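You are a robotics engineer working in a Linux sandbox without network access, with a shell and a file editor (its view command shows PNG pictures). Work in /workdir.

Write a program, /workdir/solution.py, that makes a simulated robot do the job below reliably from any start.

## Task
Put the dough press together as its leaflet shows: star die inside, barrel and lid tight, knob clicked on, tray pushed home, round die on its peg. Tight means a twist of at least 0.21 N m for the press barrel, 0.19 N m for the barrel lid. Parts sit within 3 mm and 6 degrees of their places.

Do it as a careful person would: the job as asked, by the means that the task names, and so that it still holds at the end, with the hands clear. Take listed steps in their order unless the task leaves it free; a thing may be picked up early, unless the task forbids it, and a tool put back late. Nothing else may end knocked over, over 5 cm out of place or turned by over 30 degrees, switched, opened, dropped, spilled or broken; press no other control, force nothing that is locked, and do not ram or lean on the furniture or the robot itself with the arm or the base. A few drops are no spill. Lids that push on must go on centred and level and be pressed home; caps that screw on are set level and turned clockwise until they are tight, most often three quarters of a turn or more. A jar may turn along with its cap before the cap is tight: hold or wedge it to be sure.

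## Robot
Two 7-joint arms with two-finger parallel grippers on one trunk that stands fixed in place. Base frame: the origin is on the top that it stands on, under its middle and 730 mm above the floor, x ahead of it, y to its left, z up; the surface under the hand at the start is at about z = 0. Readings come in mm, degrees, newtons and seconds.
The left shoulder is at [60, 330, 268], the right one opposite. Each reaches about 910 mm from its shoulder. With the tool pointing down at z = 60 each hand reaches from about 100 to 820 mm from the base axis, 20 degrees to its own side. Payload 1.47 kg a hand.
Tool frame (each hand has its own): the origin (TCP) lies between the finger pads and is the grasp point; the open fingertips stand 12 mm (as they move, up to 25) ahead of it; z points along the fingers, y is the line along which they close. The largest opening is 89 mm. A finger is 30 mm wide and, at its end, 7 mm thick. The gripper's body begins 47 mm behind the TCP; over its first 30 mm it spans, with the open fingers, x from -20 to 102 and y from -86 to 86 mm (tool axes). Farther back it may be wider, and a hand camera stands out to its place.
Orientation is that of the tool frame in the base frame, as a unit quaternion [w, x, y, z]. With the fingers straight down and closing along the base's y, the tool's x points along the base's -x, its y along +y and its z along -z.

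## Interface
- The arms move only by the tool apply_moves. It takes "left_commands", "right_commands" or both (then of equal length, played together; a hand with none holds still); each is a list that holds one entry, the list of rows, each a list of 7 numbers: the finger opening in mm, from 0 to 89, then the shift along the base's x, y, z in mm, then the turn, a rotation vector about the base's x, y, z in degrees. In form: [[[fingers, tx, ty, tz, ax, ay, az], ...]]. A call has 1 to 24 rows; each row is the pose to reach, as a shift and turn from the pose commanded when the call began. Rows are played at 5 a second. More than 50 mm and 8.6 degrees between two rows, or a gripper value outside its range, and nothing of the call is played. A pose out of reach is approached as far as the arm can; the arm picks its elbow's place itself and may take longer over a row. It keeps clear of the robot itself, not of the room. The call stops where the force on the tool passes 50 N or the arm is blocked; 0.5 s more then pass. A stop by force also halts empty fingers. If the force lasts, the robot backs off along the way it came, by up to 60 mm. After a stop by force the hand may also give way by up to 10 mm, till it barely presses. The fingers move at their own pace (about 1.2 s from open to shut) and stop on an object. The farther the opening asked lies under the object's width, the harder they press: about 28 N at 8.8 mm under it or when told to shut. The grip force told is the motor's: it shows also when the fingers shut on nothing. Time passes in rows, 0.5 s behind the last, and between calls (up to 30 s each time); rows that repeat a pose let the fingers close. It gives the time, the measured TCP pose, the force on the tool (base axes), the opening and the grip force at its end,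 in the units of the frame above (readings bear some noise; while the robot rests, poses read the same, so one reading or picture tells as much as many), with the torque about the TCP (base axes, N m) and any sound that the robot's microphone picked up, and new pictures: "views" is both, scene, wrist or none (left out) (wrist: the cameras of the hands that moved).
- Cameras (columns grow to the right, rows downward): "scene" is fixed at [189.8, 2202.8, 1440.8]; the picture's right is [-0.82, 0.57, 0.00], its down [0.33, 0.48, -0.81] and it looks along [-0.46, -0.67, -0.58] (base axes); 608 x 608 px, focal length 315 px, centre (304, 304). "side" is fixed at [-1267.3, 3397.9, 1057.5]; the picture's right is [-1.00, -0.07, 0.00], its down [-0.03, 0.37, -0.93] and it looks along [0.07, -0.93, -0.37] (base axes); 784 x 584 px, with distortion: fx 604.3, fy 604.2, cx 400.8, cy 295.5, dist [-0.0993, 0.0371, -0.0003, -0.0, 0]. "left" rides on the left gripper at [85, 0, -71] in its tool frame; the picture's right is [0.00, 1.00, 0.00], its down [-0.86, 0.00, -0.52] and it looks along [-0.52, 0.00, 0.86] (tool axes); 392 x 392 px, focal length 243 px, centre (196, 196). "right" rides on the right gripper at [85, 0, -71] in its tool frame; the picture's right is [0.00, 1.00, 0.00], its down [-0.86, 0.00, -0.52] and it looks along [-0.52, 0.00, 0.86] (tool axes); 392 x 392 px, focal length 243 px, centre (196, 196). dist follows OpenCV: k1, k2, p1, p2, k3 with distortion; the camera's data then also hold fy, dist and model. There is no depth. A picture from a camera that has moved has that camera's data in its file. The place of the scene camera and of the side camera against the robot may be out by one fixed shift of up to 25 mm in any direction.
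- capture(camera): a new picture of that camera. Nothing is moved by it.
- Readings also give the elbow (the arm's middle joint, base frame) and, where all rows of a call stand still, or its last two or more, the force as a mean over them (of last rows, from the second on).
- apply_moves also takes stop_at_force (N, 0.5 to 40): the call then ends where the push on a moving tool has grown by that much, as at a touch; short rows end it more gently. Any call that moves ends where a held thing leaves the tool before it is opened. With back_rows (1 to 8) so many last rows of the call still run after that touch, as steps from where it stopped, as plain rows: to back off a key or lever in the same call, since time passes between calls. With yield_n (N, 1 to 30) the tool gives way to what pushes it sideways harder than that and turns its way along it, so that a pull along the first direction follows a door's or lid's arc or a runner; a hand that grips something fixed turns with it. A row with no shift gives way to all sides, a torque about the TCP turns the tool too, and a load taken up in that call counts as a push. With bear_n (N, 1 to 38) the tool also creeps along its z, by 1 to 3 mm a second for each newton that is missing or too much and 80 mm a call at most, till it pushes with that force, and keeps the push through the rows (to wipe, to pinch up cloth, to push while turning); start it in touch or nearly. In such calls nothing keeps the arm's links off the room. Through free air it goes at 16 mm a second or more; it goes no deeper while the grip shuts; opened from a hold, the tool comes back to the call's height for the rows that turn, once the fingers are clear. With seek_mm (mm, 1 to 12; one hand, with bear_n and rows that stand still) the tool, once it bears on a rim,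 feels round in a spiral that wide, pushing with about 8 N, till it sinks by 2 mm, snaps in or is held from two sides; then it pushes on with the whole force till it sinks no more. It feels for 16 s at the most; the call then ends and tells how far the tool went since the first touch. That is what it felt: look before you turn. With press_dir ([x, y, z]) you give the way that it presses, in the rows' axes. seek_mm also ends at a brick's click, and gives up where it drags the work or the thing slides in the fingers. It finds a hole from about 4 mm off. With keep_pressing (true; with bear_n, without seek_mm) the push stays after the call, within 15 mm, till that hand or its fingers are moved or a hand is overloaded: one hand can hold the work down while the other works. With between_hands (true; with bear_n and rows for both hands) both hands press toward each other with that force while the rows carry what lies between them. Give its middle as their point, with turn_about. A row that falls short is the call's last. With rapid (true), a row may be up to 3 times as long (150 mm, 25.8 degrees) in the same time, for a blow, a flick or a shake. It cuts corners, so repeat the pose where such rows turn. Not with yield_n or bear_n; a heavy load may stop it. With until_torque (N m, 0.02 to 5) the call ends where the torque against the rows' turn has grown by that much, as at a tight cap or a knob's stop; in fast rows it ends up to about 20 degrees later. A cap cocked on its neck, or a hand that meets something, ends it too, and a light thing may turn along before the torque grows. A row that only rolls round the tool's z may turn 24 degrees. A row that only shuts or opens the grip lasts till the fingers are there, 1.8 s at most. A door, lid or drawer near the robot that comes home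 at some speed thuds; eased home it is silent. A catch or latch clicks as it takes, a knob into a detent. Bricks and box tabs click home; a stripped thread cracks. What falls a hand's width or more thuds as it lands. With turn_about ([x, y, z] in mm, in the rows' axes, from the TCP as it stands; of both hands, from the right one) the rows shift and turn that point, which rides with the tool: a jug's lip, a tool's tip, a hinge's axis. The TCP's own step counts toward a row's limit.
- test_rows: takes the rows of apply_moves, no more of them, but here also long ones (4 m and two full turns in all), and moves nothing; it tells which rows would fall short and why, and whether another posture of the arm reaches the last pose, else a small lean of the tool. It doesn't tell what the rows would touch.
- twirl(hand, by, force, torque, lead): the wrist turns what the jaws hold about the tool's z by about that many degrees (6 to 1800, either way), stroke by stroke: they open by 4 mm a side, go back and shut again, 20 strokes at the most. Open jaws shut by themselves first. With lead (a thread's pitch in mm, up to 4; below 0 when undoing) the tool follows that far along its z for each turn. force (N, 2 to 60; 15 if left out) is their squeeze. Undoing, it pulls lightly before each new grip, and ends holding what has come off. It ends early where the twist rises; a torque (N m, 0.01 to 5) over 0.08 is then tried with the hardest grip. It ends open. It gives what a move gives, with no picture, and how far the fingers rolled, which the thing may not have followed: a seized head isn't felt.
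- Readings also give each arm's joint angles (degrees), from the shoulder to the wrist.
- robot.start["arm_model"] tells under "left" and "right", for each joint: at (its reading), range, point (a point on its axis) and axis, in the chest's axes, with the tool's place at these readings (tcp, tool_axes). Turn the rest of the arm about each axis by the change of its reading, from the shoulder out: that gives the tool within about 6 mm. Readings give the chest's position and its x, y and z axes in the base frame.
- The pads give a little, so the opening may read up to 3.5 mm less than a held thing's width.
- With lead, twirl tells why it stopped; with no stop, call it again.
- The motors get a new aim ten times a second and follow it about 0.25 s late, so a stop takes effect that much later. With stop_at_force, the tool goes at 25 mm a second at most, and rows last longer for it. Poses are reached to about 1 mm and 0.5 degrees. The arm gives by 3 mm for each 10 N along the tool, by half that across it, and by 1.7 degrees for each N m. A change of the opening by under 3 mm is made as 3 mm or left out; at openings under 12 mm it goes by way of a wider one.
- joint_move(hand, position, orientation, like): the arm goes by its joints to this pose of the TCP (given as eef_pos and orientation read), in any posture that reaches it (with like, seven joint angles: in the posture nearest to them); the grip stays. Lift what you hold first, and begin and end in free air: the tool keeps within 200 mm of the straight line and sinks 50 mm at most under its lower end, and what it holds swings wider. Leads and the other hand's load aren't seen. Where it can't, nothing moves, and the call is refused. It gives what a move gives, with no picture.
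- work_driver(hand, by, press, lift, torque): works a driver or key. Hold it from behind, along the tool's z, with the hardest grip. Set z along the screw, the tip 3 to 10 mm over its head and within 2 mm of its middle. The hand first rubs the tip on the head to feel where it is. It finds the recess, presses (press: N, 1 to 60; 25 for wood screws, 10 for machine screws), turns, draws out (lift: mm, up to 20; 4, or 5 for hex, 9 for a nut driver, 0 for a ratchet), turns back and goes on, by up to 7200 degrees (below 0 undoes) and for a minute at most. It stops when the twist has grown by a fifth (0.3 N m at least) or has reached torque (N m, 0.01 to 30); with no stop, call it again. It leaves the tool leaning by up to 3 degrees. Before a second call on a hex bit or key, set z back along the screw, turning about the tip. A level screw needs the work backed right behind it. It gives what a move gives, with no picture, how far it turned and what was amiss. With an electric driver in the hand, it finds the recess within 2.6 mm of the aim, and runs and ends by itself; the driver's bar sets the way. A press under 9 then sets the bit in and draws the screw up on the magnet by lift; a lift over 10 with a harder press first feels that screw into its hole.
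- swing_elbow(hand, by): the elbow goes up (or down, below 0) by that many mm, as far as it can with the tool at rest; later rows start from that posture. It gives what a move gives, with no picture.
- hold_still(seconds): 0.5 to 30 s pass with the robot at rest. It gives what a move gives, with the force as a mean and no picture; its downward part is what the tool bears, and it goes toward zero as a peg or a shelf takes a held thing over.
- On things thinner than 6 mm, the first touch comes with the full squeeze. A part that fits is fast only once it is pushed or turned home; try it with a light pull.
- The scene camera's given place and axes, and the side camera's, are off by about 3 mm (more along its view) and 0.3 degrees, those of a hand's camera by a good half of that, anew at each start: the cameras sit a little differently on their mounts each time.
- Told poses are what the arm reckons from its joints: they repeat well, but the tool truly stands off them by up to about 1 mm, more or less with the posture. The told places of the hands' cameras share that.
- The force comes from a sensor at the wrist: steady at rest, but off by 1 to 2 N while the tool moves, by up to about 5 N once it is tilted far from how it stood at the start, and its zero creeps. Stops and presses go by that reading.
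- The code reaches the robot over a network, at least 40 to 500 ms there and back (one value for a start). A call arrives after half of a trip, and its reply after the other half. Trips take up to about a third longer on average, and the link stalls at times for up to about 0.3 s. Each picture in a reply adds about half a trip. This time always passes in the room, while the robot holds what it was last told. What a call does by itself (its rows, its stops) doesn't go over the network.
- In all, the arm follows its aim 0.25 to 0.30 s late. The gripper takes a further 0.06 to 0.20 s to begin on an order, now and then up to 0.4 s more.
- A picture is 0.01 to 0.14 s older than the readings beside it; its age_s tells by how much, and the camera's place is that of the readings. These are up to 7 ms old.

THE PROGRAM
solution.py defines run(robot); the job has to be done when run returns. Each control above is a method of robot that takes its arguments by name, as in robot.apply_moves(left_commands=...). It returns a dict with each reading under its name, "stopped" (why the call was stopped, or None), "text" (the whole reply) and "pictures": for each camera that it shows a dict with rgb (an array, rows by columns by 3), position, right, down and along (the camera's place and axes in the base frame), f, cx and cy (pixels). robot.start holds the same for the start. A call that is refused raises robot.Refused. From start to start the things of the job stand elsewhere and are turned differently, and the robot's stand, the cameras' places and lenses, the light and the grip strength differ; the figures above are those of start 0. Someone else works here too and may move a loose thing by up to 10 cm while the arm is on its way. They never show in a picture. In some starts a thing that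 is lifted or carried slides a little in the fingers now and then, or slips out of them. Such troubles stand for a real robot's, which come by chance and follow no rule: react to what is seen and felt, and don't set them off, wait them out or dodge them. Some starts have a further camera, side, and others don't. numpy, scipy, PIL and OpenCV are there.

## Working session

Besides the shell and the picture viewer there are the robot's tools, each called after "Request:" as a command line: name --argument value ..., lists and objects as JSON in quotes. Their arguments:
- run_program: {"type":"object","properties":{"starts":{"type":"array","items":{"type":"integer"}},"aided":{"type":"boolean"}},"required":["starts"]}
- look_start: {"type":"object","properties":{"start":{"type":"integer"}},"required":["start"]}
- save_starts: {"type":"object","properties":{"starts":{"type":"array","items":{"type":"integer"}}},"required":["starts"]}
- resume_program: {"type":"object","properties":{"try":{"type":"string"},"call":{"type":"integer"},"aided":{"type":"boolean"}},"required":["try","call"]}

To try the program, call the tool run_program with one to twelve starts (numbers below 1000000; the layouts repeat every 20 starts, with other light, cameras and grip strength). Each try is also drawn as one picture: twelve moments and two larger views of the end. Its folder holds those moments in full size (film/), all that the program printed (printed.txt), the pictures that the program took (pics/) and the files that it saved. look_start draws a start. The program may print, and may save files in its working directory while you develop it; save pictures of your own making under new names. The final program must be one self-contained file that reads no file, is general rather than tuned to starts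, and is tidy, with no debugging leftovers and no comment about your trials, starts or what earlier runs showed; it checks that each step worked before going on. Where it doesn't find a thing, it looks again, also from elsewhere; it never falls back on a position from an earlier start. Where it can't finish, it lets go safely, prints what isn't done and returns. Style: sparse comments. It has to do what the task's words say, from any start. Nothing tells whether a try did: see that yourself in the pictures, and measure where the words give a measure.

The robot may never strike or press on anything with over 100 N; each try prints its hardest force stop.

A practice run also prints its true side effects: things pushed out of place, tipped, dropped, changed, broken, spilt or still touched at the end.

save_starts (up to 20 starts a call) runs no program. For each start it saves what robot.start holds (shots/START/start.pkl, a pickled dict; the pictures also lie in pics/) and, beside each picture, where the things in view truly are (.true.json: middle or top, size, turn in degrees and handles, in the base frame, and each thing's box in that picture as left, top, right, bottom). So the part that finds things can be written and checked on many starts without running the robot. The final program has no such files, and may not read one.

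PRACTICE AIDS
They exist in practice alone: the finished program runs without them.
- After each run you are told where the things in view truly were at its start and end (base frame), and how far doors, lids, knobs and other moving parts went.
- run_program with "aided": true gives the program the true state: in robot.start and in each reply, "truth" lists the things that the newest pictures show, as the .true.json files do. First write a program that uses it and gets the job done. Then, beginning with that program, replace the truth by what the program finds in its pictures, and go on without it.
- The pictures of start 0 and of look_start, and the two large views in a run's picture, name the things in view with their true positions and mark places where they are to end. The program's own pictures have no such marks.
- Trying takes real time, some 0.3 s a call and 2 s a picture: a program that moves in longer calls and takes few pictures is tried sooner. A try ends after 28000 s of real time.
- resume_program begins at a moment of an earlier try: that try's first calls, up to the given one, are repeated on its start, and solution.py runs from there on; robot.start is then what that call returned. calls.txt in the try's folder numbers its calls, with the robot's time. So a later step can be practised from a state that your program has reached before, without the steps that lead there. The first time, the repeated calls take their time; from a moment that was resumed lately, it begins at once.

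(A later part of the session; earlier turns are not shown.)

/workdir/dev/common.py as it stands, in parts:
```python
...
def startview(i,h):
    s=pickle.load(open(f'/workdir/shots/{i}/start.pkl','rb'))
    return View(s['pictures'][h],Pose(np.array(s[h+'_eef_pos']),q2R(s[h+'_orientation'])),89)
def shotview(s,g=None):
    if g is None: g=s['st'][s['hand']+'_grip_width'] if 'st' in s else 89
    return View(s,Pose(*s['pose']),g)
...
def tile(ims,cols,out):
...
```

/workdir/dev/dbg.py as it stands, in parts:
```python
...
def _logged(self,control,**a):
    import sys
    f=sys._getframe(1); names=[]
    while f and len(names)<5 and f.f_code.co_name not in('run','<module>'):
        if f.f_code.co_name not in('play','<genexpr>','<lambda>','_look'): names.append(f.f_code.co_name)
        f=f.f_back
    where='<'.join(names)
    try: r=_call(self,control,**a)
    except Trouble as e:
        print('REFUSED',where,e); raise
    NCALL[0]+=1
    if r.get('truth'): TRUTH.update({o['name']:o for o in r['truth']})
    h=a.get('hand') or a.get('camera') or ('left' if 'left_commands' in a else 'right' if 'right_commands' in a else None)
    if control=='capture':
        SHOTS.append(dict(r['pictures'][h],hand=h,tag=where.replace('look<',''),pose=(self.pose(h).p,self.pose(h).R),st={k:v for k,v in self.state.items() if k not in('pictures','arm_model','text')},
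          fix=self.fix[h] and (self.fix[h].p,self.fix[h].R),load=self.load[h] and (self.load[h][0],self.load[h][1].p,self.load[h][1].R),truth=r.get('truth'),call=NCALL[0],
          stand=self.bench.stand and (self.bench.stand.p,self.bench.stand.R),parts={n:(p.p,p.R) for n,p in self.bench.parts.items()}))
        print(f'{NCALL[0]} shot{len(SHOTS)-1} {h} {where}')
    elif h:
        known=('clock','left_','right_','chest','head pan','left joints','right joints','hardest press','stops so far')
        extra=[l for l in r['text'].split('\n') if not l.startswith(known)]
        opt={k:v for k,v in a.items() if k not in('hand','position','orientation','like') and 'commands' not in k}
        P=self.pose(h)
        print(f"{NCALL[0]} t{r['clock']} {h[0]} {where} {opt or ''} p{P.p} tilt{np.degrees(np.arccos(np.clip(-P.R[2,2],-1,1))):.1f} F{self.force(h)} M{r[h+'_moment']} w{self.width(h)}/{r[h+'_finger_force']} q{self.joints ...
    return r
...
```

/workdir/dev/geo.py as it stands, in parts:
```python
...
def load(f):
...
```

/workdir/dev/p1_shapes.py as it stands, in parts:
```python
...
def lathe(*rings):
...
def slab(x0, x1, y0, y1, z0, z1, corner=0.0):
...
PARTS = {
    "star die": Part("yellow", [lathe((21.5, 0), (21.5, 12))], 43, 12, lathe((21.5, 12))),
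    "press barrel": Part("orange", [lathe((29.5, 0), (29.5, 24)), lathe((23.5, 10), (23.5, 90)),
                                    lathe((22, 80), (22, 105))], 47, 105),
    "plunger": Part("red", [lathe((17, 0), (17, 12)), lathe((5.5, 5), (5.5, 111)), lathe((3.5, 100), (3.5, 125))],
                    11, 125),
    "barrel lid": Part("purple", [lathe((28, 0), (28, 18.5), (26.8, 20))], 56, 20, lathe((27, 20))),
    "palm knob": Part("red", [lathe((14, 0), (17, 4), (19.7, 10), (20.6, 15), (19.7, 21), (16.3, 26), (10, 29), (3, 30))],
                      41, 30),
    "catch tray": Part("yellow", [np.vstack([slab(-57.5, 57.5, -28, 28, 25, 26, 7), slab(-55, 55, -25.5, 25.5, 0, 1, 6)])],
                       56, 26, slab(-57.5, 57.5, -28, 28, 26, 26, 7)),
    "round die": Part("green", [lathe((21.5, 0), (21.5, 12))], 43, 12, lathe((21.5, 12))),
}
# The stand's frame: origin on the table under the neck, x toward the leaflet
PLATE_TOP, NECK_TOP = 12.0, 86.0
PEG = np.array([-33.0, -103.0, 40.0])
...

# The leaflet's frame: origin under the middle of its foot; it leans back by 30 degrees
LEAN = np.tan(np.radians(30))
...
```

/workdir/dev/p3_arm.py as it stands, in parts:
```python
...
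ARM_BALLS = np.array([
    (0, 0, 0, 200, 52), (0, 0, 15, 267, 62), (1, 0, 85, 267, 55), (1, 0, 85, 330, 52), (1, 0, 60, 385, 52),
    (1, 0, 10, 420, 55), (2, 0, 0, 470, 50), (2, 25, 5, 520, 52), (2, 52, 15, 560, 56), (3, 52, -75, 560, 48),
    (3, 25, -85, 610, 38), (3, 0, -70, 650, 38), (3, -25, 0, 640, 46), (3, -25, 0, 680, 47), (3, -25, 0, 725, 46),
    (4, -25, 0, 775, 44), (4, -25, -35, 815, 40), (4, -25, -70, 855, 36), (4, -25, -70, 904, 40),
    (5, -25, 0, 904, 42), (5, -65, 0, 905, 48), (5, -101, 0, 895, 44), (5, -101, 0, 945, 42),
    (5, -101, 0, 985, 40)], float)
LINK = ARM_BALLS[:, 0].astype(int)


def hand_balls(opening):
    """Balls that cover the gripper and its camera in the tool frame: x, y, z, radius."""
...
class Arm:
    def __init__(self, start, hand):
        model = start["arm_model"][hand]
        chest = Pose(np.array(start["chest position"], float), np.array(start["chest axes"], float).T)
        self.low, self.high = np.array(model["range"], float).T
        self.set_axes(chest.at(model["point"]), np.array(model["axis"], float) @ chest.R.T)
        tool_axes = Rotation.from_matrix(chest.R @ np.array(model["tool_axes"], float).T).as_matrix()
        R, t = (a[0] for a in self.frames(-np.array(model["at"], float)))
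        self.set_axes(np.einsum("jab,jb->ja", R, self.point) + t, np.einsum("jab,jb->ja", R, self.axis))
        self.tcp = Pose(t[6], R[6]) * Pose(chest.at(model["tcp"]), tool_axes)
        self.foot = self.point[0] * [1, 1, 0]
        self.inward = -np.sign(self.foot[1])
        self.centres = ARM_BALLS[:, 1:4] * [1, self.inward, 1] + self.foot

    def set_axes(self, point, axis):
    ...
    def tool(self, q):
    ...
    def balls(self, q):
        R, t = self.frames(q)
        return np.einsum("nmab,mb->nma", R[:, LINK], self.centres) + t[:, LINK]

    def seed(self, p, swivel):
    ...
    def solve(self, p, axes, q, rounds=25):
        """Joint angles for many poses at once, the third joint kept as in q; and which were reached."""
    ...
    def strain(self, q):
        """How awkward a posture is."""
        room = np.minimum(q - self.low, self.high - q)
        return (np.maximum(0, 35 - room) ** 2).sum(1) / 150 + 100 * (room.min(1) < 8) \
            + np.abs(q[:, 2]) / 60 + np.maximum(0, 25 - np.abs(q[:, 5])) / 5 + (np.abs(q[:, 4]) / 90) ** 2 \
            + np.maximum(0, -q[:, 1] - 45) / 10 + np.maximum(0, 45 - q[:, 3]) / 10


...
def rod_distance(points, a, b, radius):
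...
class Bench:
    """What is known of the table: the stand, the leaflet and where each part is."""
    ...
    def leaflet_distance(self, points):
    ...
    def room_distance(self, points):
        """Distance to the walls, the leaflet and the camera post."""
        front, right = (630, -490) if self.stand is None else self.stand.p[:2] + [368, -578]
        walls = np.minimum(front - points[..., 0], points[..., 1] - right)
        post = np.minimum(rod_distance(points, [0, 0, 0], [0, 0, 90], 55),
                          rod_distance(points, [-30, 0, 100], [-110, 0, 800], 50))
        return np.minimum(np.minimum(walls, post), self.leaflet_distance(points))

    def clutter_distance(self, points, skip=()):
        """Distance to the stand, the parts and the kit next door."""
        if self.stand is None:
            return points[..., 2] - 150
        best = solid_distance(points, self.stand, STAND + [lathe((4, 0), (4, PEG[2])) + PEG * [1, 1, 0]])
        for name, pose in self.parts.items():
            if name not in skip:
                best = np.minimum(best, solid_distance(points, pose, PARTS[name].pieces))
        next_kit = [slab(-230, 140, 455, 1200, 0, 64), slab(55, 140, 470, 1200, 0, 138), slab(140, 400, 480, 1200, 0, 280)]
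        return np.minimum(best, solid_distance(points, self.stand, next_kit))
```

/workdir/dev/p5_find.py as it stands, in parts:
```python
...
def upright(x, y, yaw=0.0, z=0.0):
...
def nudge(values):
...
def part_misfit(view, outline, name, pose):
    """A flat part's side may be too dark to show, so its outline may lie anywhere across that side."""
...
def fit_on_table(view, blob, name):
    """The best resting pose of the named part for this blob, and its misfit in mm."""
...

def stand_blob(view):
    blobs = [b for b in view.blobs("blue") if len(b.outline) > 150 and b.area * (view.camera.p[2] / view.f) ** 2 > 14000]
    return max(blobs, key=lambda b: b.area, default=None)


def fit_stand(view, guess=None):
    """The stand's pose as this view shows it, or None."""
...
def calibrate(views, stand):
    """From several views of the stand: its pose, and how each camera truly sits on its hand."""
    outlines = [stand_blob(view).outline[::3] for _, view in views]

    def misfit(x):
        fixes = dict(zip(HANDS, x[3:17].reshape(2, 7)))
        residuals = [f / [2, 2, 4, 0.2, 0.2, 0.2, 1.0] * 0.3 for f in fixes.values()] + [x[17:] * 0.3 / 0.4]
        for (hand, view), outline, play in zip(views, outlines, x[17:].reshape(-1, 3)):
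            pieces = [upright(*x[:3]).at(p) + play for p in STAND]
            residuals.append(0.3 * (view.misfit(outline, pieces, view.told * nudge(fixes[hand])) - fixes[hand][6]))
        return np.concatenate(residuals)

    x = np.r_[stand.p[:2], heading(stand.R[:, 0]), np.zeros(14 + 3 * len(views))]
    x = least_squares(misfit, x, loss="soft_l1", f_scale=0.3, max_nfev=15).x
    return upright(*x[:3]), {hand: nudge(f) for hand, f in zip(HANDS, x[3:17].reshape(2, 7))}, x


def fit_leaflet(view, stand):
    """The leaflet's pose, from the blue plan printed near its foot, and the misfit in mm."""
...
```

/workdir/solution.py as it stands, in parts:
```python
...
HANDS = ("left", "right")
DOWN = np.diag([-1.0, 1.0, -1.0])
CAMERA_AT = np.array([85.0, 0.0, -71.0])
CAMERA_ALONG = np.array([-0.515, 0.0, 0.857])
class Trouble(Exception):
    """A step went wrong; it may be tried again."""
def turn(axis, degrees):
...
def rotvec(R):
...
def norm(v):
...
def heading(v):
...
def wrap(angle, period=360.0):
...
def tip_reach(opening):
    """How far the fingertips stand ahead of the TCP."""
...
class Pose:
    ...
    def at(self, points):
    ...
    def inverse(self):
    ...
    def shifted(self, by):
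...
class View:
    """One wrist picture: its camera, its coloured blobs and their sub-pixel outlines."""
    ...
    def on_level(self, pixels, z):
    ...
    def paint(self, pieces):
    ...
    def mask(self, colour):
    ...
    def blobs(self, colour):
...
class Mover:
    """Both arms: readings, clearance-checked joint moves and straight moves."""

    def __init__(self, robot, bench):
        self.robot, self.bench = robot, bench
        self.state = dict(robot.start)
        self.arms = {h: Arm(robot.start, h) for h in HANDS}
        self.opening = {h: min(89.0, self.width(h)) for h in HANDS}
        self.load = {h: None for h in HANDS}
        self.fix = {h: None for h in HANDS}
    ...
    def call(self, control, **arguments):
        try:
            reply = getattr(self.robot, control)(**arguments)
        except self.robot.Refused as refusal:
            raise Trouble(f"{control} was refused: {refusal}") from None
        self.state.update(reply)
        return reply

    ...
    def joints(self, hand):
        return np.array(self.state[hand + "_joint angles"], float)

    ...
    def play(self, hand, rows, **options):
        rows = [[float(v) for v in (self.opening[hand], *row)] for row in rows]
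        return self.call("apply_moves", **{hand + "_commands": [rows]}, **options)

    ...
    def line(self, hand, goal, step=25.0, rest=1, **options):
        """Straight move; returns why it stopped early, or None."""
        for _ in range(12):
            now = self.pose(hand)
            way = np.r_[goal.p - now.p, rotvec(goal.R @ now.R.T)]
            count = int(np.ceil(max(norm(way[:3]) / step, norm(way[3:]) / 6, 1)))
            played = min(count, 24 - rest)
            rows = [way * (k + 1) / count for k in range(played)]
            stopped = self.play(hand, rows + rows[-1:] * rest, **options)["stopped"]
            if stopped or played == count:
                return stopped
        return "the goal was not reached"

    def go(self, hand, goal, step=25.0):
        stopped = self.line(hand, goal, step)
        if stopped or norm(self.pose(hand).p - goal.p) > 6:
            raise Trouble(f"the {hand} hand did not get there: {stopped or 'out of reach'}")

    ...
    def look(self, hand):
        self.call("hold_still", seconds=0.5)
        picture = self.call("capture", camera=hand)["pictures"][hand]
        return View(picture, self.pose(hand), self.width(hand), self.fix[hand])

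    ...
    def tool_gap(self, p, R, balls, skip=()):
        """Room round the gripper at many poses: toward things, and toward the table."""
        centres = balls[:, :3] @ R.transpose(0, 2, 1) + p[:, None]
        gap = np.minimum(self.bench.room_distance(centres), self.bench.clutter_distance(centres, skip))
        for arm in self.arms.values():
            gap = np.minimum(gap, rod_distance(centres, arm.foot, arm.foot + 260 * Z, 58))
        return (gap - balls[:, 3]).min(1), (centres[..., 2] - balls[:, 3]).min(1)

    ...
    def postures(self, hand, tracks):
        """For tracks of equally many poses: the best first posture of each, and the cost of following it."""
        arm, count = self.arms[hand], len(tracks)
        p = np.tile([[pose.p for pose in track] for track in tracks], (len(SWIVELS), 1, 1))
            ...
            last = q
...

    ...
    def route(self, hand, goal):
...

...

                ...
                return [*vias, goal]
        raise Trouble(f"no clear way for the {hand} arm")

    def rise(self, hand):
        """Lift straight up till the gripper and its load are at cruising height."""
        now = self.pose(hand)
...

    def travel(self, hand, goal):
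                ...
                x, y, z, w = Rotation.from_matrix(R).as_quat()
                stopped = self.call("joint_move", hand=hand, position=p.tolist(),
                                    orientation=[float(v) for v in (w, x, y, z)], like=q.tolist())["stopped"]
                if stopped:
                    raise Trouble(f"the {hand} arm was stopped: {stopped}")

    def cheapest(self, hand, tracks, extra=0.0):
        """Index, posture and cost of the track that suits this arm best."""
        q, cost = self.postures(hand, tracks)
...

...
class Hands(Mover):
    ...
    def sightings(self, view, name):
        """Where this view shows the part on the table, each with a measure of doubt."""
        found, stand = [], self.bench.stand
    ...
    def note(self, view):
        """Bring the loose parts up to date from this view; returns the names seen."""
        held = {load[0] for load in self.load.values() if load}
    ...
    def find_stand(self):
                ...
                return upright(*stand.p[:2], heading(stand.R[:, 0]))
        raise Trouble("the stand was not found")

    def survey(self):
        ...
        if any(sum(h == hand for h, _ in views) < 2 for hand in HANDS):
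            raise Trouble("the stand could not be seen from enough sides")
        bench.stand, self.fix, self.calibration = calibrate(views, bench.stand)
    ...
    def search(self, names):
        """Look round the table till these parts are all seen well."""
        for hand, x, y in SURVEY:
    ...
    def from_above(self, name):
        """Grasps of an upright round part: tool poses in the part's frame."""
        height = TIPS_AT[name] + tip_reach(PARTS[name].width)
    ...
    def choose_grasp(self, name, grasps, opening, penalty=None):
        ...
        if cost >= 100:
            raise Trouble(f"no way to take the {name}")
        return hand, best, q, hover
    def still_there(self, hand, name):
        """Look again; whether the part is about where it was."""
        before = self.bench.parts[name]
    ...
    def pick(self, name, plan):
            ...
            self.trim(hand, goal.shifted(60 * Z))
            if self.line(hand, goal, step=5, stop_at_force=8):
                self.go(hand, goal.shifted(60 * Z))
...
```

```bash
cd /workdir && cp -r dev dev_bak1 && python3 - <<'E'
import re
p='dev/p1_shapes.py'; s=open(p).read()
a=s.index('PLATE_TOP, NECK_TOP'); b=s.index("# The leaflet's frame")
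s=s[:a]+'''PLATE_TOP, NECK_TOP, PEG_TOP = 12.0, 87.0, 40.0
PEG = np.array([-30.0, -104.0, 0.0])
STAND = [slab(-83.7, 58.5, -142.7, 74.0, 0.5, 10.2, 4.5), slab(-82.2, 57.0, -141.2, 72.5, 0, 11.7, 3.5),
         slab(-35, 41, -62.2, 63.2, 64.5, 72.1), lathe((25.5, 72), (25.5, NECK_TOP)),
         slab(-32, 38, 46, 58, 12, 72), slab(-32, 38, -58, -46, 12, 72)]

'''+s[b:]
open(p,'w').write(s)
p='dev/p3_arm.py'; s=open(p).read()
s=s.replace("lathe((4, 0), (4, PEG[2])) + PEG * [1, 1, 0]","lathe((4, 0), (4, PEG_TOP)) + PEG")
s=s.replace("self.stand.p[:2] + [368, -578]","self.stand.p[:2] + [371, -578]")
s=s.replace("100 * (room.min(1) < 8)","100 * (room.min(1) < 3)")
s=s.replace('''LINK = ARM_BALLS[:, 0].astype(int)
''','''GRIPPER_BALLS = np.array([(0, 0, -5, 42), (0, 50, -55, 40), (0, -50, -55, 40), (0, 0, -90, 55), (0, 0, -150, 48),
                          (90, 0, -84, 28), (-46, 0, -98, 27)], float)
LINK = np.r_[ARM_BALLS[:, 0], np.full(len(GRIPPER_BALLS), 7)].astype(int)
RADII = np.r_[ARM_BALLS[:, 4], GRIPPER_BALLS[:, 3]]
''')
s=s.replace('''        self.centres = ARM_BALLS[:, 1:4] * [1, self.inward, 1] + self.foot
''','''        self.centres = np.vstack([ARM_BALLS[:, 1:4] * [1, self.inward, 1] + self.foot, self.tcp.at(GRIPPER_BALLS[:, :3])])
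''')
s=s.replace('''        return np.einsum("nmab,mb->nma", R[:, LINK], self.centres) + t[:, LINK]
''','''        link = np.minimum(LINK, 6)
        return np.einsum("nmab,mb->nma", R[:, link], self.centres) + t[:, link]
''')
open(p,'w').write(s)
E
cat > dev/p4_motion.py <<'E'


# Motion

CRUISE = 150.0
SWIVELS = (0.0, 25.0, -25.0, 55.0, -55.0)


def other(hand):
    return HANDS[hand == "left"]


def between(ours, theirs):
    """Room between two arms' balls, for many postures of the first."""
    return (norm(ours[:, :, None] - theirs) - RADII[:, None] - RADII).min((1, 2)) - 15


class Mover:
    """Both arms: readings, clearance-checked joint moves and straight moves."""

    def __init__(self, robot, bench):
        self.robot, self.bench = robot, bench
        self.state = dict(robot.start)
        self.arms = {h: Arm(robot.start, h) for h in HANDS}
        self.aim = {h: self.pose(h) for h in HANDS}
        self.opening = {h: min(89.0, self.width(h)) for h in HANDS}
        self.load = {h: None for h in HANDS}
        self.fix = {h: None for h in HANDS}
        self.parked = set()
        self.random = np.random.default_rng(0)

    def call(self, control, **arguments):
        try:
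            reply = getattr(self.robot, control)(**arguments)
        except self.robot.Refused as refusal:
            raise Trouble(f"{control} was refused: {refusal}") from None
        self.state.update(reply)
        return reply

    def pose(self, hand):
        w, x, y, z = self.state[hand + "_orientation"]
        return Pose(np.array(self.state[hand + "_eef_pos"], float), Rotation.from_quat([x, y, z, w]).as_matrix())

    def joints(self, hand):
        return np.array(self.state[hand + "_joint angles"], float)

    def width(self, hand):
        return float(self.state[hand + "_grip_width"])

    def force(self, hand):
        return np.array(self.state[hand + "_force"], float)

    def aimed(self, hand, goal=None):
        """Rows count from the commanded pose, so keep track of it."""
        now = self.pose(hand)
        near = goal is not None and norm(goal.p - now.p) < 2.5 and norm(rotvec(goal.R @ now.R.T)) < 1.5
        self.aim[hand] = goal if near else now

    def play(self, hand, rows, **options):
        aim, last = self.aim[hand], rows[-1]
        commands = [[float(v) for v in (self.opening[hand], *row)] for row in rows]
        reply = self.call("apply_moves", **{hand + "_commands": [commands]}, **options)
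        free = not reply["stopped"] and set(options) <= {"stop_at_force"}
        self.aimed(hand, Pose(aim.p + last[:3], turn(last[3:], 1) @ aim.R) if free else None)
        return reply

    def grip(self, hand, opening):
        self.opening[hand] = opening
        return self.play(hand, [np.zeros(6)] * 2)

    def line(self, hand, goal, step=25.0, **options):
        """Straight move; returns why it stopped early, or None."""
        for _ in range(12):
            now = self.aim[hand]
            way = np.r_[goal.p - now.p, rotvec(goal.R @ now.R.T)]
            count = int(np.ceil(max(norm(way[:3]) / step, norm(way[3:]) / 6, 1)))
            rows = [way * (k + 1) / count for k in range(min(count, 23))]
            stopped = self.play(hand, rows + rows[-1:], **options)["stopped"]
            if stopped or len(rows) == count:
                return stopped
        return "the goal was not reached"

    def go(self, hand, goal, step=25.0):
        stopped = self.line(hand, goal, step)
        if stopped or norm(self.pose(hand).p - goal.p) > 6:
            raise Trouble(f"the {hand} hand did not get there: {stopped or 'out of reach'}")

    def look(self, hand):
        self.call("hold_still", seconds=0.5)
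        picture = self.call("capture", camera=hand)["pictures"][hand]
        return View(picture, self.pose(hand), self.width(hand), self.fix[hand])

    def tool_balls(self, hand):
        balls = hand_balls(self.width(hand))
        if self.load[hand] is None:
            return balls
        name, grasp = self.load[hand]
        points = grasp.at(np.vstack(PARTS[name].pieces)[::3])
        return np.vstack([balls, np.c_[points, np.full(len(points), 3.0)]])

    def tool_gap(self, poses, balls, skip=()):
        """Room round the gripper at many poses: toward things, and toward the table."""
        centres = np.array([pose.at(balls[:, :3]) for pose in poses])
        gap = np.minimum(self.bench.room_distance(centres), self.bench.clutter_distance(centres, skip))
        for arm in self.arms.values():
            gap = np.minimum(gap, rod_distance(centres, arm.foot, arm.foot + 260 * Z, 62))
        return (gap - balls[:, 3]).min(1), (centres[..., 2] - balls[:, 3]).min(1)

    def arm_gap(self, hand, q):
        """Room between the arm and the room, itself and both pedestals, at many postures."""
        centres = self.arms[hand].balls(q)
        gap = (self.bench.room_distance(centres) - RADII)[:, (LINK > 0) & (LINK < 7)].min(1)
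        forearm = (LINK > 3) & (LINK < 7)
        low = centres[:, forearm]
        gap = np.minimum(gap, (np.minimum(self.bench.clutter_distance(low), low[..., 2]) - RADII[forearm]).min(1))
        a, b = np.nonzero((LINK[:, None] - LINK >= 3) & (LINK[:, None] >= 5) & ~((LINK[:, None] == 7) & (LINK == 4)))
        gap = np.minimum(gap, (norm(centres[:, a] - centres[:, b]) - RADII[a] - RADII[b]).min(1) + 10)
        for side, top, radius in ((hand, 200, 52), (other(hand), 330, 90)):
            foot = self.arms[side].foot
            gap = np.minimum(gap, (rod_distance(centres, foot, foot + top * Z, radius) - RADII)[:, LINK > 3].min(1))
        return gap

    def postures(self, hand, tracks):
        """For tracks of equally many poses: the best first posture of each, and the cost of following it."""
        arm, count = self.arms[hand], len(tracks)
        p = np.tile([[pose.p for pose in track] for track in tracks], (len(SWIVELS), 1, 1))
        R = np.tile([[pose.R for pose in track] for track in tracks], (len(SWIVELS), 1, 1, 1))
        q, cost, first = arm.seed(p[:, 0], np.repeat(SWIVELS, count)), np.zeros(len(p)), None
        for k in range(p.shape[1]):
            last = q
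            q, reached = arm.solve(p[:, k], R[:, k], q, 10 if k else 25)
            gap = self.arm_gap(hand, q)
            cost = np.maximum(cost, arm.strain(q) + np.maximum(0, 70 - gap) ** 2 / 600 + 100 * (~reached | (gap < 8)))
            if k:
                cost += 100 * (np.abs(q - last).max(1) > 70)
            else:
                first = q
        best = cost.reshape(-1, count).argmin(0) * count + np.arange(count)
        return first[best], cost[best]

    def cheapest(self, hand, tracks, extra=0.0):
        """Index, posture and cost of the track that suits this arm best."""
        q, cost = self.postures(hand, tracks)
        cost = cost + extra + np.abs(q - self.joints(hand)).max(1) / 150
        best = int(np.argmin(cost))
        return best, q[best], cost[best]

    def path_gap(self, hand, q):
        things, table = self.tool_gap([Pose(*pose) for pose in zip(*self.arms[hand].tool(q))], self.tool_balls(hand))
        theirs = self.arms[other(hand)].balls(self.joints(other(hand)))[0]
        return np.min([things, table - CRUISE + 25, self.arm_gap(hand, q), between(self.arms[hand].balls(q), theirs)], 0)

    def route(self, hand, goal):
        start = self.joints(hand)
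        ends = self.path_gap(hand, np.array([start, goal]))

        def clear(corners):
            q = np.vstack([np.linspace(a, b, int(np.abs(a - b).max() / 4) + 2) for a, b in zip(corners, corners[1:])])
            needed = np.minimum(ends[0] - 3 + np.abs(q - start).max(1) / 3, ends[1] - 3 + np.abs(q - goal).max(1) / 3)
            return (self.path_gap(hand, q) >= np.minimum(22, needed)).all()

        if clear([start, goal]):
            return [goal]
        arm = self.arms[hand]
        for spread in np.repeat([12, 25, 40], 60):
            shares = np.sort(self.random.uniform(0, 1, self.random.integers(1, 3)))[:, None]
            vias = start + shares * (goal - start) + self.random.normal(0, spread, (len(shares), 7))
            vias[:, 3] -= self.random.uniform(0, spread)
            vias = np.clip(vias, arm.low + 10, arm.high - 10)
            if self.path_gap(hand, vias).min() >= 25 and clear([start, *vias, goal]):
                return [*vias, goal]
        raise Trouble(f"no clear way for the {hand} arm")

    def rise(self, hand):
        """Lift straight up till the gripper and its load are at cruising height."""
        lift = CRUISE - self.tool_gap([self.aim[hand]], self.tool_balls(hand))[1][0]
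        if lift > 5:
            self.go(hand, self.aim[hand].shifted(lift * Z))

    def follow(self, hand, goal):
        arm = self.arms[hand]
        for corner in self.route(hand, goal):
            start = self.joints(hand)
            legs = int(np.ceil((np.abs(corner - start) / [45, 45, 45, 45, 60, 60, 200]).max() + 1e-6))
            for q in np.linspace(start, corner, legs + 1)[1:]:
                p, R = (a[0] for a in arm.tool(q))
                x, y, z, w = Rotation.from_matrix(R).as_quat()
                stopped = self.call("joint_move", hand=hand, position=p.tolist(),
                                    orientation=[float(v) for v in (w, x, y, z)], like=q.tolist())["stopped"]
                self.aimed(hand, None if stopped else Pose(p, R))
                if stopped:
                    raise Trouble(f"the {hand} arm was stopped: {stopped}")

    def park(self, hand, posture):
        """Fold the arm away on its own side, clear of the other arm at this posture and below it."""
        theirs = self.arms[other(hand)].balls(posture)[0]
        options = np.array([(a, b, 0, d, 0, 180 - d - b - tilt, 0) for a in (25, 10, 0, -15, -35, -60) for b in (-45, -30)
                            for d in (110, 125) for tilt in (0, 20)], float)
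        options[:, 6] = np.clip(self.joints(hand)[6], -120, 120)
        options = np.vstack([self.joints(hand), options])
        ours = self.arms[hand].balls(options)
        room = np.minimum(between(ours, theirs), between(ours, theirs - 100 * Z * (LINK > 2)[:, None]))
        if hand in self.parked and room[0] > 40:
            return
        self.rise(hand)
        p = self.arms[hand].tool(options)[0]
        score = 10 * np.minimum(np.minimum(self.path_gap(hand, options), room), 45) \
            + np.minimum(np.abs(p[:, 1]), 450) - 0.5 * p[:, 0]
        self.follow(hand, options[1 + np.argmax(score[1:])])
        self.parked.add(hand)

    def travel(self, hand, posture):
        self.rise(hand)
        self.park(other(hand), posture)
        self.parked.discard(hand)
        self.follow(hand, posture)
E
python3 - <<'E'
p='/workdir/dev/p5_find.py'; s=open(p).read()
s=s.replace('''def stand_blob(view):''','''def fit_near(views, name, guess, frame, slack, hiders=()):
    """Refit a part whose pose is roughly known; slack is its play along and about the frame's axes.

    Returns the pose, or None where the views don't show the part there."""
    part, pose = PARTS[name], guess
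    moved = lambda x: frame * nudge(x) * frame.inverse() * guess
    x = np.zeros(6)
    for reach in (30, 6, 3):
        outlines = []
        for view in views:
            points = np.vstack([np.empty((0, 2))] + [blob.outline[::2] for blob in view.blobs(part.colour)])
            keep = np.abs(part_misfit(view, points, name, pose)) < reach
            outlines.append(points[keep & (view.misfit(points, hiders) > 4)])
        if min(map(len, outlines)) < 20:
            return None
        fit = least_squares(lambda x: np.concatenate([part_misfit(v, o, name, moved(x)) - 0.2 for v, o in zip(views, outlines)]
                                                     + [x / slack]), x, loss="soft_l1", f_scale=0.7, max_nfev=20)
        x, pose = fit.x, moved(fit.x)
    for view in views:
        shown = view.paint([pose.at(p) for p in part.pieces]) & ~view.blind & ~view.paint(hiders)
        if (shown & view.mask(part.colour)).sum() < 0.45 * shown.sum():
            return None
    return pose


def stand_blob(view):''')
s=s.replace("x[3:17].reshape(2, 7))}, x\n","x[3:17].reshape(2, 7))}\n")
open(p,'w').write(s)
E
cat > dev/p6_hands.py <<'E'


# Looking round, picking up and setting down

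YAWS = np.arange(-180.0, 180.0, 15.0)
# Height of the fingertips over a part's foot when it is held from above
TIPS_AT = {"star die": 4.5, "press barrel": 62.0, "plunger": 92.0, "barrel lid": 3.0, "palm knob": 4.0,
           "round die": 2.5}
# Places to look at, from the stand, and the hand that looks
SURVEY = [("left", -30, 270), ("right", -50, -300), ("left", -170, 60), ("right", -170, -150), ("left", 130, 250),
          ("right", 100, -200), ("left", -180, 280), ("right", -150, -400), ("left", 110, 0), ("right", 60, -430)]


def tilt(pose):
    return float(np.degrees(np.arccos(np.clip(pose.R[2, 2], -1, 1))))


def from_above(name):
    """Grasps of an upright round part: tool poses in the part's frame."""
    height = TIPS_AT[name] + tip_reach(PARTS[name].width)
    return [Pose(height * Z, turn(Z, yaw) @ DOWN) for yaw in YAWS]


class Hands(Mover):
    def __init__(self, robot):
        super().__init__(robot, Bench())
        self.fitted = set()
        self.doubt = {}
        self.first_sight = {}

    def look_at(self, hand, target, distance, yaws=YAWS, tilts=(0, 15, 30)):
        poses = []
        for yaw, lean in itertools.product(yaws, tilts):
            R = turn(Z, yaw) @ turn(Y, lean) @ DOWN
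            aim = R @ turn(Y, 9) @ CAMERA_ALONG
            poses.append(Pose(np.asarray(target, float) - distance * aim - R @ CAMERA_AT, R))
        things, table = self.tool_gap(poses, self.tool_balls(hand))
        slant = np.tile(30.0 - np.array(tilts), len(yaws))
        _, q, cost = self.cheapest(hand, [[t] for t in poses], 100 * ((things < 25) | (table < CRUISE - 10)) + slant / 30)
        if cost >= 100:
            return None
        self.travel(hand, q)
        return self.look(hand)

    def sightings(self, view, name):
        """Where this view shows the part on the table, each with a measure of doubt."""
        found, stand = [], self.bench.stand
        for blob in view.blobs(PARTS[name].colour):
            spot = view.on_level(blob.centre, 10)
            sight = np.linspace(view.camera.p, spot, 40)
            if blob.hidden > 0.45 or len(blob.outline) < 20 or norm(spot - view.camera.p) > 800 \
                    or self.bench.leaflet is not None and self.bench.leaflet_distance(sight).min() < -6 \
                    or spot[1] - stand.p[1] > 540 or spot[0] - stand.p[0] > 370:
                continue
            pose, error = fit_on_table(view, blob, name)
            if error < 2.2:
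                found.append((error + 6 * blob.hidden + norm(pose.p - view.camera.p) / 200, pose))
        return sorted(found, key=lambda f: f[0])

    def note(self, view):
        """Bring the loose parts up to date from this view; returns the names seen."""
        held = {load[0] for load in self.load.values() if load}
        seen = set()
        for name in set(PARTS) - self.fitted - held:
            for doubt, pose in self.sightings(view, name)[:1]:
                old = self.bench.parts.get(name)
                if old is None or doubt < self.doubt[name] + 0.5 or norm(old.p - pose.p) > 15 and doubt < 4.5:
                    self.bench.parts[name], self.doubt[name] = pose, doubt
                seen.add(name)
        return seen

    def find_stand(self):
        spots = [("left", 350, 60), ("right", 330, -120), ("left", 300, 220), ("right", 330, -260)]
        views = itertools.chain((self.look(hand) for hand in HANDS),
                                (self.look_at(hand, [x, y, 0], 430) for hand, x, y in spots))
        for view in views:
            blob = view and stand_blob(view)
            stand = fit_stand(view) if blob and blob.hidden < 0.4 else None
            if stand is not None and abs(stand.p[2]) < 12:
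                return upright(*stand.p[:2], heading(stand.R[:, 0]))
        raise Trouble("the stand was not found")

    def survey(self):
        bench = self.bench
        bench.stand = self.find_stand()
        views = []
        for hand in ("right", "left"):
            self.grip(hand, 89)
            outward = heading(bench.stand.p - self.arms[hand].foot)
            for yaw in sorted((60, 180, 300), key=lambda a: a * self.arms[hand].inward):
                view = self.look_at(hand, bench.stand.at([-15, -35, 30]), 300, outward + yaw + np.array([-20, 0, 20]), (0, 15))
                if view and fit_stand(view, bench.stand):
                    views.append((hand, view))
        if any(sum(h == hand for h, _ in views) < 2 for hand in HANDS):
            raise Trouble("the stand could not be seen from enough sides")
        bench.stand, self.fix = calibrate(views, bench.stand)
        for hand, view in views:
            view.camera = view.told * self.fix[hand]
        bench.leaflet = min((fit_leaflet(view, bench.stand) for _, view in views), key=lambda f: f[1])[0]
        for y in (-60, -160, 40):
            view = bench.leaflet is None and self.look_at("left", bench.stand.at([150, y, 40]), 380, tilts=(0, 15))
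            if view:
                bench.leaflet = fit_leaflet(view, bench.stand)[0]
        for _, view in views:
            self.note(view)
        self.search(set(PARTS))

    def search(self, names):
        """Look round the table till these parts are all seen well."""
        for hand, x, y in SURVEY:
            if all(name in self.bench.parts and self.doubt[name] < 4.5 for name in names):
                return
            view = self.look_at(hand, self.bench.stand.at([x, y, 0]), 430)
            if view:
                self.note(view)

    def grasp_costs(self, hand, poses, opening, skip=()):
        """For tool poses at the table: the posture over each, and the cost of going down to it."""
        balls = hand_balls(opening)
        things, table = self.tool_gap(poses, balls, skip)
        lifts = np.maximum(CRUISE + 5 - table, 45)
        for share in (0.1, 0.25, 0.5, 0.75, 1):
            way = [pose.shifted(share * lift * Z) for pose, lift in zip(poses, lifts)]
            things = np.minimum(things, self.tool_gap(way, balls, skip)[0])
        q, cost = self.postures(hand, list(zip(way, poses)))
        cost += np.maximum(0, 30 - things) ** 2 / 40 + 100 * ((things < 1.5) | (table < 0.5))
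        return q, cost + np.abs(q - self.joints(hand)).max(1) / 150

    def still_there(self, hand, name):
        """Look again; whether the part is about where it was."""
        before = self.bench.parts[name]
        self.doubt[name] += 2
        if name not in self.note(self.look(hand)):
            del self.bench.parts[name]
            return False
        now = self.bench.parts[name]
        if tilt(now) < 5 and tilt(before) < 5:
            period = 180 if name == "catch tray" else 1e-3
            swing = wrap(heading(now.R[:, 0]) - heading(before.R[:, 0]), period)
            now = self.bench.parts[name] = Pose(now.p, turn(Z, swing) @ before.R)
        return norm(now.p - before.p) < 10 and norm(rotvec(now.R @ before.R.T)) < 10

    def pick(self, name, grasps, afterwards):
        """Take the part by one of these grasps; afterwards(hand) gives their further costs.

        Returns the hand, or None where the part has to be looked for anew."""
        part, parts = PARTS[name], self.bench.parts
        opening = min(part.width + 18, 89) if part.width > 20 else 40
        options = []
        for hand in HANDS:
            q, cost = self.grasp_costs(hand, [parts[name] * g for g in grasps], opening, (name,))
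            cost += afterwards(hand)
            best = int(np.argmin(cost))
            options.append((cost[best], hand, grasps[best], q[best]))
        cost, hand, grasp, q = min(options, key=lambda o: o[0])
        if cost >= 100:
            raise Trouble(f"no way to take the {name}")
        self.grip(hand, opening)
        self.travel(hand, q)
        if not self.still_there(hand, name):
            return None
        self.go(hand, (parts[name] * grasp).shifted(55 * Z))
        if not self.still_there(hand, name):
            return None
        goal = parts[name] * grasp
        self.go(hand, goal.shifted(50 * Z))
        if self.line(hand, goal, step=5, stop_at_force=8):
            self.go(hand, goal.shifted(60 * Z))
            return None
        self.grip(hand, max(part.width - 14, 0))
        if abs(self.width(hand) - part.width + 1.5) > 4:
            self.grip(hand, opening)
            return None
        held = self.pose(hand).inverse() * parts.pop(name)
        self.load[hand] = name, Pose(held.p * [1, 0, 1], held.R)
        self.first_sight[hand] = self.seen_in_hand(hand), self.load[hand][1]
        self.rise(hand)
        return hand

    def seen_in_hand(self, hand):
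        name, held = self.load[hand]
        view = self.look(hand)
        pose = fit_near([view], name, view.tool * held, view.tool, np.array([4, 1, 4, 0.5, 8, 0.5]))
        return pose and view.tool.inverse() * pose

    def check_hold(self, hand):
        """See whether the part has slid in the fingers since it was taken, and allow for it."""
        name, _ = self.load[hand]
        (first, held), seen = self.first_sight[hand], self.seen_in_hand(hand)
        if abs(self.width(hand) - PARTS[name].width + 1.5) > 4:
            raise Trouble(f"the {name} slipped out")
        if first is not None and seen is not None:
            slide = seen * first.inverse()
            print("SLIDE", name, (slide * held).p - held.p, rotvec(slide.R), "first", first.p - held.p, rotvec(first.R @ held.R.T))
            if norm((slide * held).p - held.p) > 1 or norm(rotvec(slide.R)) > 2:
                self.load[hand] = name, slide * held

    def let_go(self, hand, by=14):
        self.grip(hand, min(self.width(hand) + by, 89))
        self.load[hand] = None

    def free_spots(self, hand, name):
        """Clear places on the table that this arm reaches with ease."""
        bench, arm = self.bench, self.arms[hand]
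        spots = np.array([(x, y, 0) for x in range(160, 561, 40) for y in range(-480, 361, 40)], float)
        room = np.min([np.minimum(bench.room_distance(spots + z * Z), bench.clutter_distance(spots + z * Z, (name,)))
                       for z in (10, 60)], 0)
        cost = np.abs(norm(spots - arm.foot) - 420) + norm(spots - bench.stand.p) / 3 + 4 * np.maximum(0, 120 - room) \
            + 1000 * (room < 70)
        return spots[np.argsort(cost)[:16:2]]

    def set_down_plan(self, hand, name, grasp, rest):
        """The best place to set the part down in this resting pose: its pose, a posture over it, and the cost."""
        places = [upright(*spot[:2], yaw) * rest for spot in self.free_spots(hand, name) for yaw in YAWS[::2]]
        opening = min(PARTS[name].width + 22, 89)
        q, cost = self.grasp_costs(hand, [place * grasp for place in places], opening, (name,))
        cost += np.repeat(np.arange(8), 12) / 4
        best = int(np.argmin(cost))
        return places[best], q[best], cost[best]

    def set_down(self, hand, rest):
        name, held = self.load[hand]
        place, q, cost = self.set_down_plan(hand, name, held.inverse(), rest)
        if cost >= 100:
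            raise Trouble(f"no place to set the {name} down")
        self.travel(hand, q)
        self.check_hold(hand)
        goal = place * self.load[hand][1].inverse()
        self.go(hand, goal.shifted(20 * Z))
        self.line(hand, goal.shifted(-8 * Z), step=2, stop_at_force=4)
        self.let_go(hand, 22)
        self.bench.parts[name], self.doubt[name] = place, 3.0
        now = self.aim[hand]
        self.go(hand, now.shifted(-55 * now.R[:, 2] + 10 * Z))

    def stand_up(self, name):
        """Take a lying part at a slant and set it on its foot."""
        up = self.bench.parts[name].R.T @ Z * [1, 1, 0]
        up /= norm(up)
        grasps = []
        for lean, side in itertools.product(np.radians([15, 30, 45, 55]), (1, -1)):
            z, y = -up * np.cos(lean) - Z * np.sin(lean), side * np.cross(up, Z)
            grasps.append(Pose(56 * Z - 8 * z, np.c_[np.cross(y, z), y, z]))
        rest = upright(0, 0)
        hand = self.pick(name, grasps, lambda hand: [self.set_down_plan(hand, name, g, rest)[2] for g in grasps])
        if hand:
            self.set_down(hand, rest)
E
cat > dev/p7_job.py <<'E'


# The job

# Where each part's foot ends up in the stand's frame
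SEATS = {"star die": 84 * Z, "press barrel": 75 * Z, "plunger": 96 * Z, "barrel lid": 165 * Z, "palm knob": 207 * Z,
         "catch tray": np.array([-13.0, 0.0, PLATE_TOP]), "round die": PEG + PLATE_TOP * Z}
# Height of the foot where a part on its way down first meets the press
ENTRY = {"star die": NECK_TOP, "press barrel": 96, "plunger": 180, "barrel lid": 221, "palm knob": 221, "round die": PEG_TOP}


class Job(Hands):
    def seat(self, name, yaw=0.0):
        return self.bench.stand * upright(*SEATS[name][:2], yaw, SEATS[name][2])

    def foot(self, hand):
        return self.bench.stand.inverse() * self.pose(hand) * self.load[hand][1]

    def seating_plan(self, hand, name, grasp):
        """The best turn for bringing a round part down on its seat: its pose there, a posture over it, and the cost."""
        seats = [self.seat(name, yaw) for yaw in YAWS]
        poses = [seat * grasp for seat in seats]
        lift = max(ENTRY[name] + 45, CRUISE + 5) - SEATS[name][2]
        balls = hand_balls(PARTS[name].width + 14)
        things = self.tool_gap(poses, balls[balls[:, 2] < -15], (name,))[0]
        best, q, cost = self.cheapest(hand, [[pose.shifted(lift * Z), pose] for pose in poses],
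                                      np.maximum(0, 30 - things) ** 2 / 40)
        return seats[best], q, cost

    def fetch(self, name):
        """Find the round part, stand it up if it lies, and take it from above."""
        grasps = from_above(name)
        for _ in range(8):
            self.search({name})
            if name not in self.bench.parts:
                raise Trouble(f"the {name} was not found")
            if tilt(self.bench.parts[name]) > 20:
                self.stand_up(name)
                continue
            hand = self.pick(name, grasps, lambda hand: self.seating_plan(hand, name, grasps[0])[2])
            if hand:
                return hand
        raise Trouble(f"the {name} could not be taken")

    def lower(self, name, force=5):
        """Fetch a round part and lower it toward its seat till it touches."""
        hand = self.fetch(name)
        seat, q, cost = self.seating_plan(hand, name, self.load[hand][1].inverse())
        if cost >= 100:
            raise Trouble(f"no way to set the {name} in place")
        self.travel(hand, q)
        for height in (45, 10):
            self.go(hand, (seat * self.load[hand][1].inverse()).shifted((ENTRY[name] + height - seat.p[2]) * Z))
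            self.check_hold(hand)
        goal = seat * self.load[hand][1].inverse()
        self.go(hand, goal.shifted((ENTRY[name] + 6 - seat.p[2]) * Z))
        self.line(hand, goal.shifted(-8 * Z), step=2, stop_at_force=force)
        print("FOOT", name, self.foot(hand).p, "seat", SEATS[name])
        self.look(hand)
        return hand

    def leave(self, hand, name):
        self.let_go(hand)
        self.bench.parts[name] = self.seat(name)
        self.fitted.add(name)
        self.go(hand, self.aim[hand].shifted(70 * Z))
        view = self.look(hand)
        seen = fit_near([view], name, self.seat(name), self.seat(name), np.array([4, 4, 2, 5, 5, 0.1]))
        print("SEEN", name, seen and (seen.p - self.seat(name).p, tilt(seen)), TRUTH.get(name))

    def drop_in(self, name):
        self.leave(self.lower(name), name)

    def screw_on(self, name):
        hand = self.lower(name)
        self.call("twirl", hand=hand, by=1200, force=15, torque=0.35, lead=3)
        self.aimed(hand)
        print("FOOT", name, self.foot(hand).p)
        self.leave(hand, name)

    def click_on(self, name):
        hand = self.lower(name)
        self.line(hand, self.aim[hand].shifted(-20 * Z), step=1, stop_at_force=30)
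        print("FOOT", name, self.foot(hand).p)
        self.leave(hand, name)

    def slide_in(self, name):
        grasps = []
        for end, lean in itertools.product((0, 180), (20, 30, 40)):
            R = turn(Y, -lean) @ DOWN
            tip = np.array([-40.0, 0.0, 11 + 15 * np.sin(np.radians(lean))])
            grasps.append(upright(0, 0, end) * Pose(tip - tip_reach(PARTS[name].width) * R[:, 2], R))
        self.search({name})

        def plan(hand, grasp):
            seat = self.seat(name, 0 if grasp.p[0] < 0 else 180)
            home = seat * grasp
            out = home.shifted(-125 * self.bench.stand.R[:, 0])
            _, q, cost = self.cheapest(hand, [[out.shifted(CRUISE * Z), out, home]])
            return seat, q, cost

        hand = self.pick(name, grasps, lambda hand: [plan(hand, g)[2] for g in grasps])
        seat, q, _ = plan(hand, self.load[hand][1].inverse())
        self.travel(hand, q)
        self.check_hold(hand)
        way = self.bench.stand.R[:, 0]
        home = seat * self.load[hand][1].inverse()
        self.go(hand, home.shifted(-125 * way + 30 * Z))
        self.check_hold(hand)
        self.go(hand, home.shifted(-100 * way + 14 * Z))
        self.look(hand)
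        self.line(hand, home.shifted(-100 * way - 4 * Z), step=2, stop_at_force=3)
        print("FOOT", name, self.foot(hand).p)
        self.look(hand)
        self.line(hand, self.aim[hand].shifted(1.5 * Z))
        self.line(hand, self.aim[hand].shifted(112 * way), step=4, stop_at_force=8)
        print("FOOT", name, self.foot(hand).p)
        self.look(hand)
        self.let_go(hand)
        self.fitted.add(name)
        self.bench.parts[name] = seat
        self.go(hand, self.aim[hand].shifted(-60 * self.aim[hand].R[:, 2]))
        self.look(hand)


def run(robot):
    job = Job(robot)
    job.survey()
    print("stand", job.bench.stand.p, heading(job.bench.stand.R[:, 0]))
    job.drop_in("star die")
    job.screw_on("press barrel")
    job.drop_in("plunger")
    job.screw_on("barrel lid")
    job.click_on("palm knob")
    job.slide_in("catch tray")
    job.drop_in("round die")
E
cat > build.sh <<'E'
#!/bin/bash
cd /workdir
if [ "$1" = final ]; then cat dev/p[0-9]_*.py > solution.py; else cat dev/p[0-9]_*.py dev/dbg.py > solution.py; fi
python3 -m py_compile solution.py && wc -l solution.py
E
chmod +x build.sh; ./build.sh
python3 - <<'E'
exec(open('/workdir/dev/common.py').read())
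print(turn(Y,-30)@DOWN)
E
```

```text
1144 solution.py
[[-0.87  0.    0.5 ]
 [ 0.    1.    0.  ]
 [-0.5   0.   -0.87]]
```

Request:
run_program --starts '[1]' --aided true

```text
start 1: the program crashed; ended at 296 s after 141 calls; force stops 0; side effects: press plunger is still touched; picture: runs/006_start1/film.png
truly, at the start (base frame, mm): star die middle [232.0, 148.0, 6.0], turned 115.0 degrees; plunger middle [121.0, 136.0, 63.0], turned -120.0 degrees; catch tray middle [380.0, 383.0, 13.0], turned -161.0 degrees; round die middle [207.0, -49.0, 6.0], turned -65.0 degrees; press barrel middle [194.0, -246.0, 27.0], turned 96.0 degrees; barrel lid middle [467.0, -141.0, 10.0], turned 87.0 degrees; palm knob middle [317.0, -187.0, 15.0], turned 164.0 degrees; dough press leaflet middle [624.0, 10.0, 133.0], turned -90.0 degrees
truly, at the end (base frame, mm): star die middle [370.0, 30.0, 90.0], turned 100.0 degrees; plunger middle [122.0, 136.0, 152.0], turned -120.0 degrees; catch tray middle [380.0, 383.0, 13.0], turned -161.0 degrees; round die middle [207.0, -49.0, 6.0], turned -65.0 degrees; press barrel middle [370.0, 30.0, 127.0], turned 168.0 degrees; barrel lid middle [467.0, -141.0, 10.0], turned 87.0 degrees; palm knob middle [317.0, -187.0, 15.0], turned 164.0 degrees; pot lid middle [260.0, 620.0, 11.0], turned -90.0 degrees; pot lid middle [260.0, 520.0, 11.0], turned -90.0 degrees; dye pot middle [360.0, 620.0, 29.0], turned -90.0 degrees; dye pot middle [360.0, 520.0, 29.0], turned -90.0 degrees
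 361.6] tilt0.2 F[-0.1 -0.2 -0.1] M[0.02, 0.0, 0.02] w40.1/0.0 q[54, -21, 0, 116, 0, 85, 50] like-err0
130 t281.0 r follow<travel<pick<fetch<lower  p[120.4 135.2 179.2] tilt0.1 F[-0.1 -0.1 -0.2] M[0.01, 0.0, 0.03] w40.1/0.1 q[76, 3, 7, 122, 0, 55, 128] like-err7
132 shot26 right look<still_there<pick<fetch<lower
133 t284.0 r line<go<pick<fetch<lower  p[120.2 136.8 172. ] tilt0.1 F[ 0.2 -0.2  0. ] M[0.02, 0.04, 0.02] w40.1/0.0 q[76, 4, 7, 122, -1, 54, 128]
135 shot27 right look<still_there<pick<fetch<lower
136 t286.9 r line<go<pick<fetch<lower  p[120.3 137.2 166.8] tilt0.1 F[ 0.2 -0.1 -0.1] M[-0.01, 0.03, 0.03] w40.1/0.2 q[76, 4, 7, 122, -1, 53, 128]
137 t290.0 r line<pick<fetch<lower<drop_in {'stop_at_force': 8} p[120.9 137.5 117.1] tilt0.1 F[ 0.1 -0.1  0. ] M[0.0, 0.03, 0.03] w40.1/0.1 q[76, 9, 7, 126, -2, 45, 129]
138 t291.9 r grip<pick<fetch<lower<drop_in  p[120.9 137.5 117.2] tilt0.1 F[ 0.2 -0.3  0.1] M[0.02, 0.03, 0.03] w12.2/27.7 q[76, 9, 7, 126, -2, 45, 129]
140 shot28 right look<seen_in_hand<pick<fetch<lower
141 t295.5 r line<go<rise<pick<fetch  p[121.  137.7 206.6] tilt0.1 F[ 0.  -0.4 -0.7] M[0.05, 0.02, 0.02] w12.2/28.0 q[75, 2, 8, 119, 0, 60, 128] !! right hand out of reach, approached as far as the arm can: row 5 (row 5: the arm would meet the other arm; short by 21.0 mm and 0.0 degrees)
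cpu 13 calls 141
Traceback (most recent call last):
  File "solution.py", line 1142, in run
    try: _run(robot)
         ~~~~^^^^^^^
  File "solution.py", line 1100, in run
    job.drop_in("plunger")
    ~~~~~~~~~~~^^^^^^^^^^^
  File "solution.py", line 1040, in drop_in
    self.leave(self.lower(name), name)
               ~~~~~~~~~~^^^^^^
  File "solution.py", line 1015, in lower
    hand = self.fetch(name)
  File "solution.py", line 1008, in fetch
    hand = self.pick(name, grasps, lambda hand: self.seating_plan(hand, name, grasps[0])[2])
  File "solution.py", line 898, in pick
    self.rise(hand)
    ~~~~~~~~~^^^^^^
  File "solution.py", line 554, in rise
    self.go(hand, self.aim[hand].shifted(lift * Z))
    ~~~~~~~^^^^^^^^^^^^^^^^^^^^^^^^^^^^^^^^^^^^^^^^
  File "solution.py", line 462, in go
    raise Trouble(f"the {hand} hand did not get there: {stopped or 'out of reach'}")
<run_path>.Trouble: the right hand did not get there: out of reach
```

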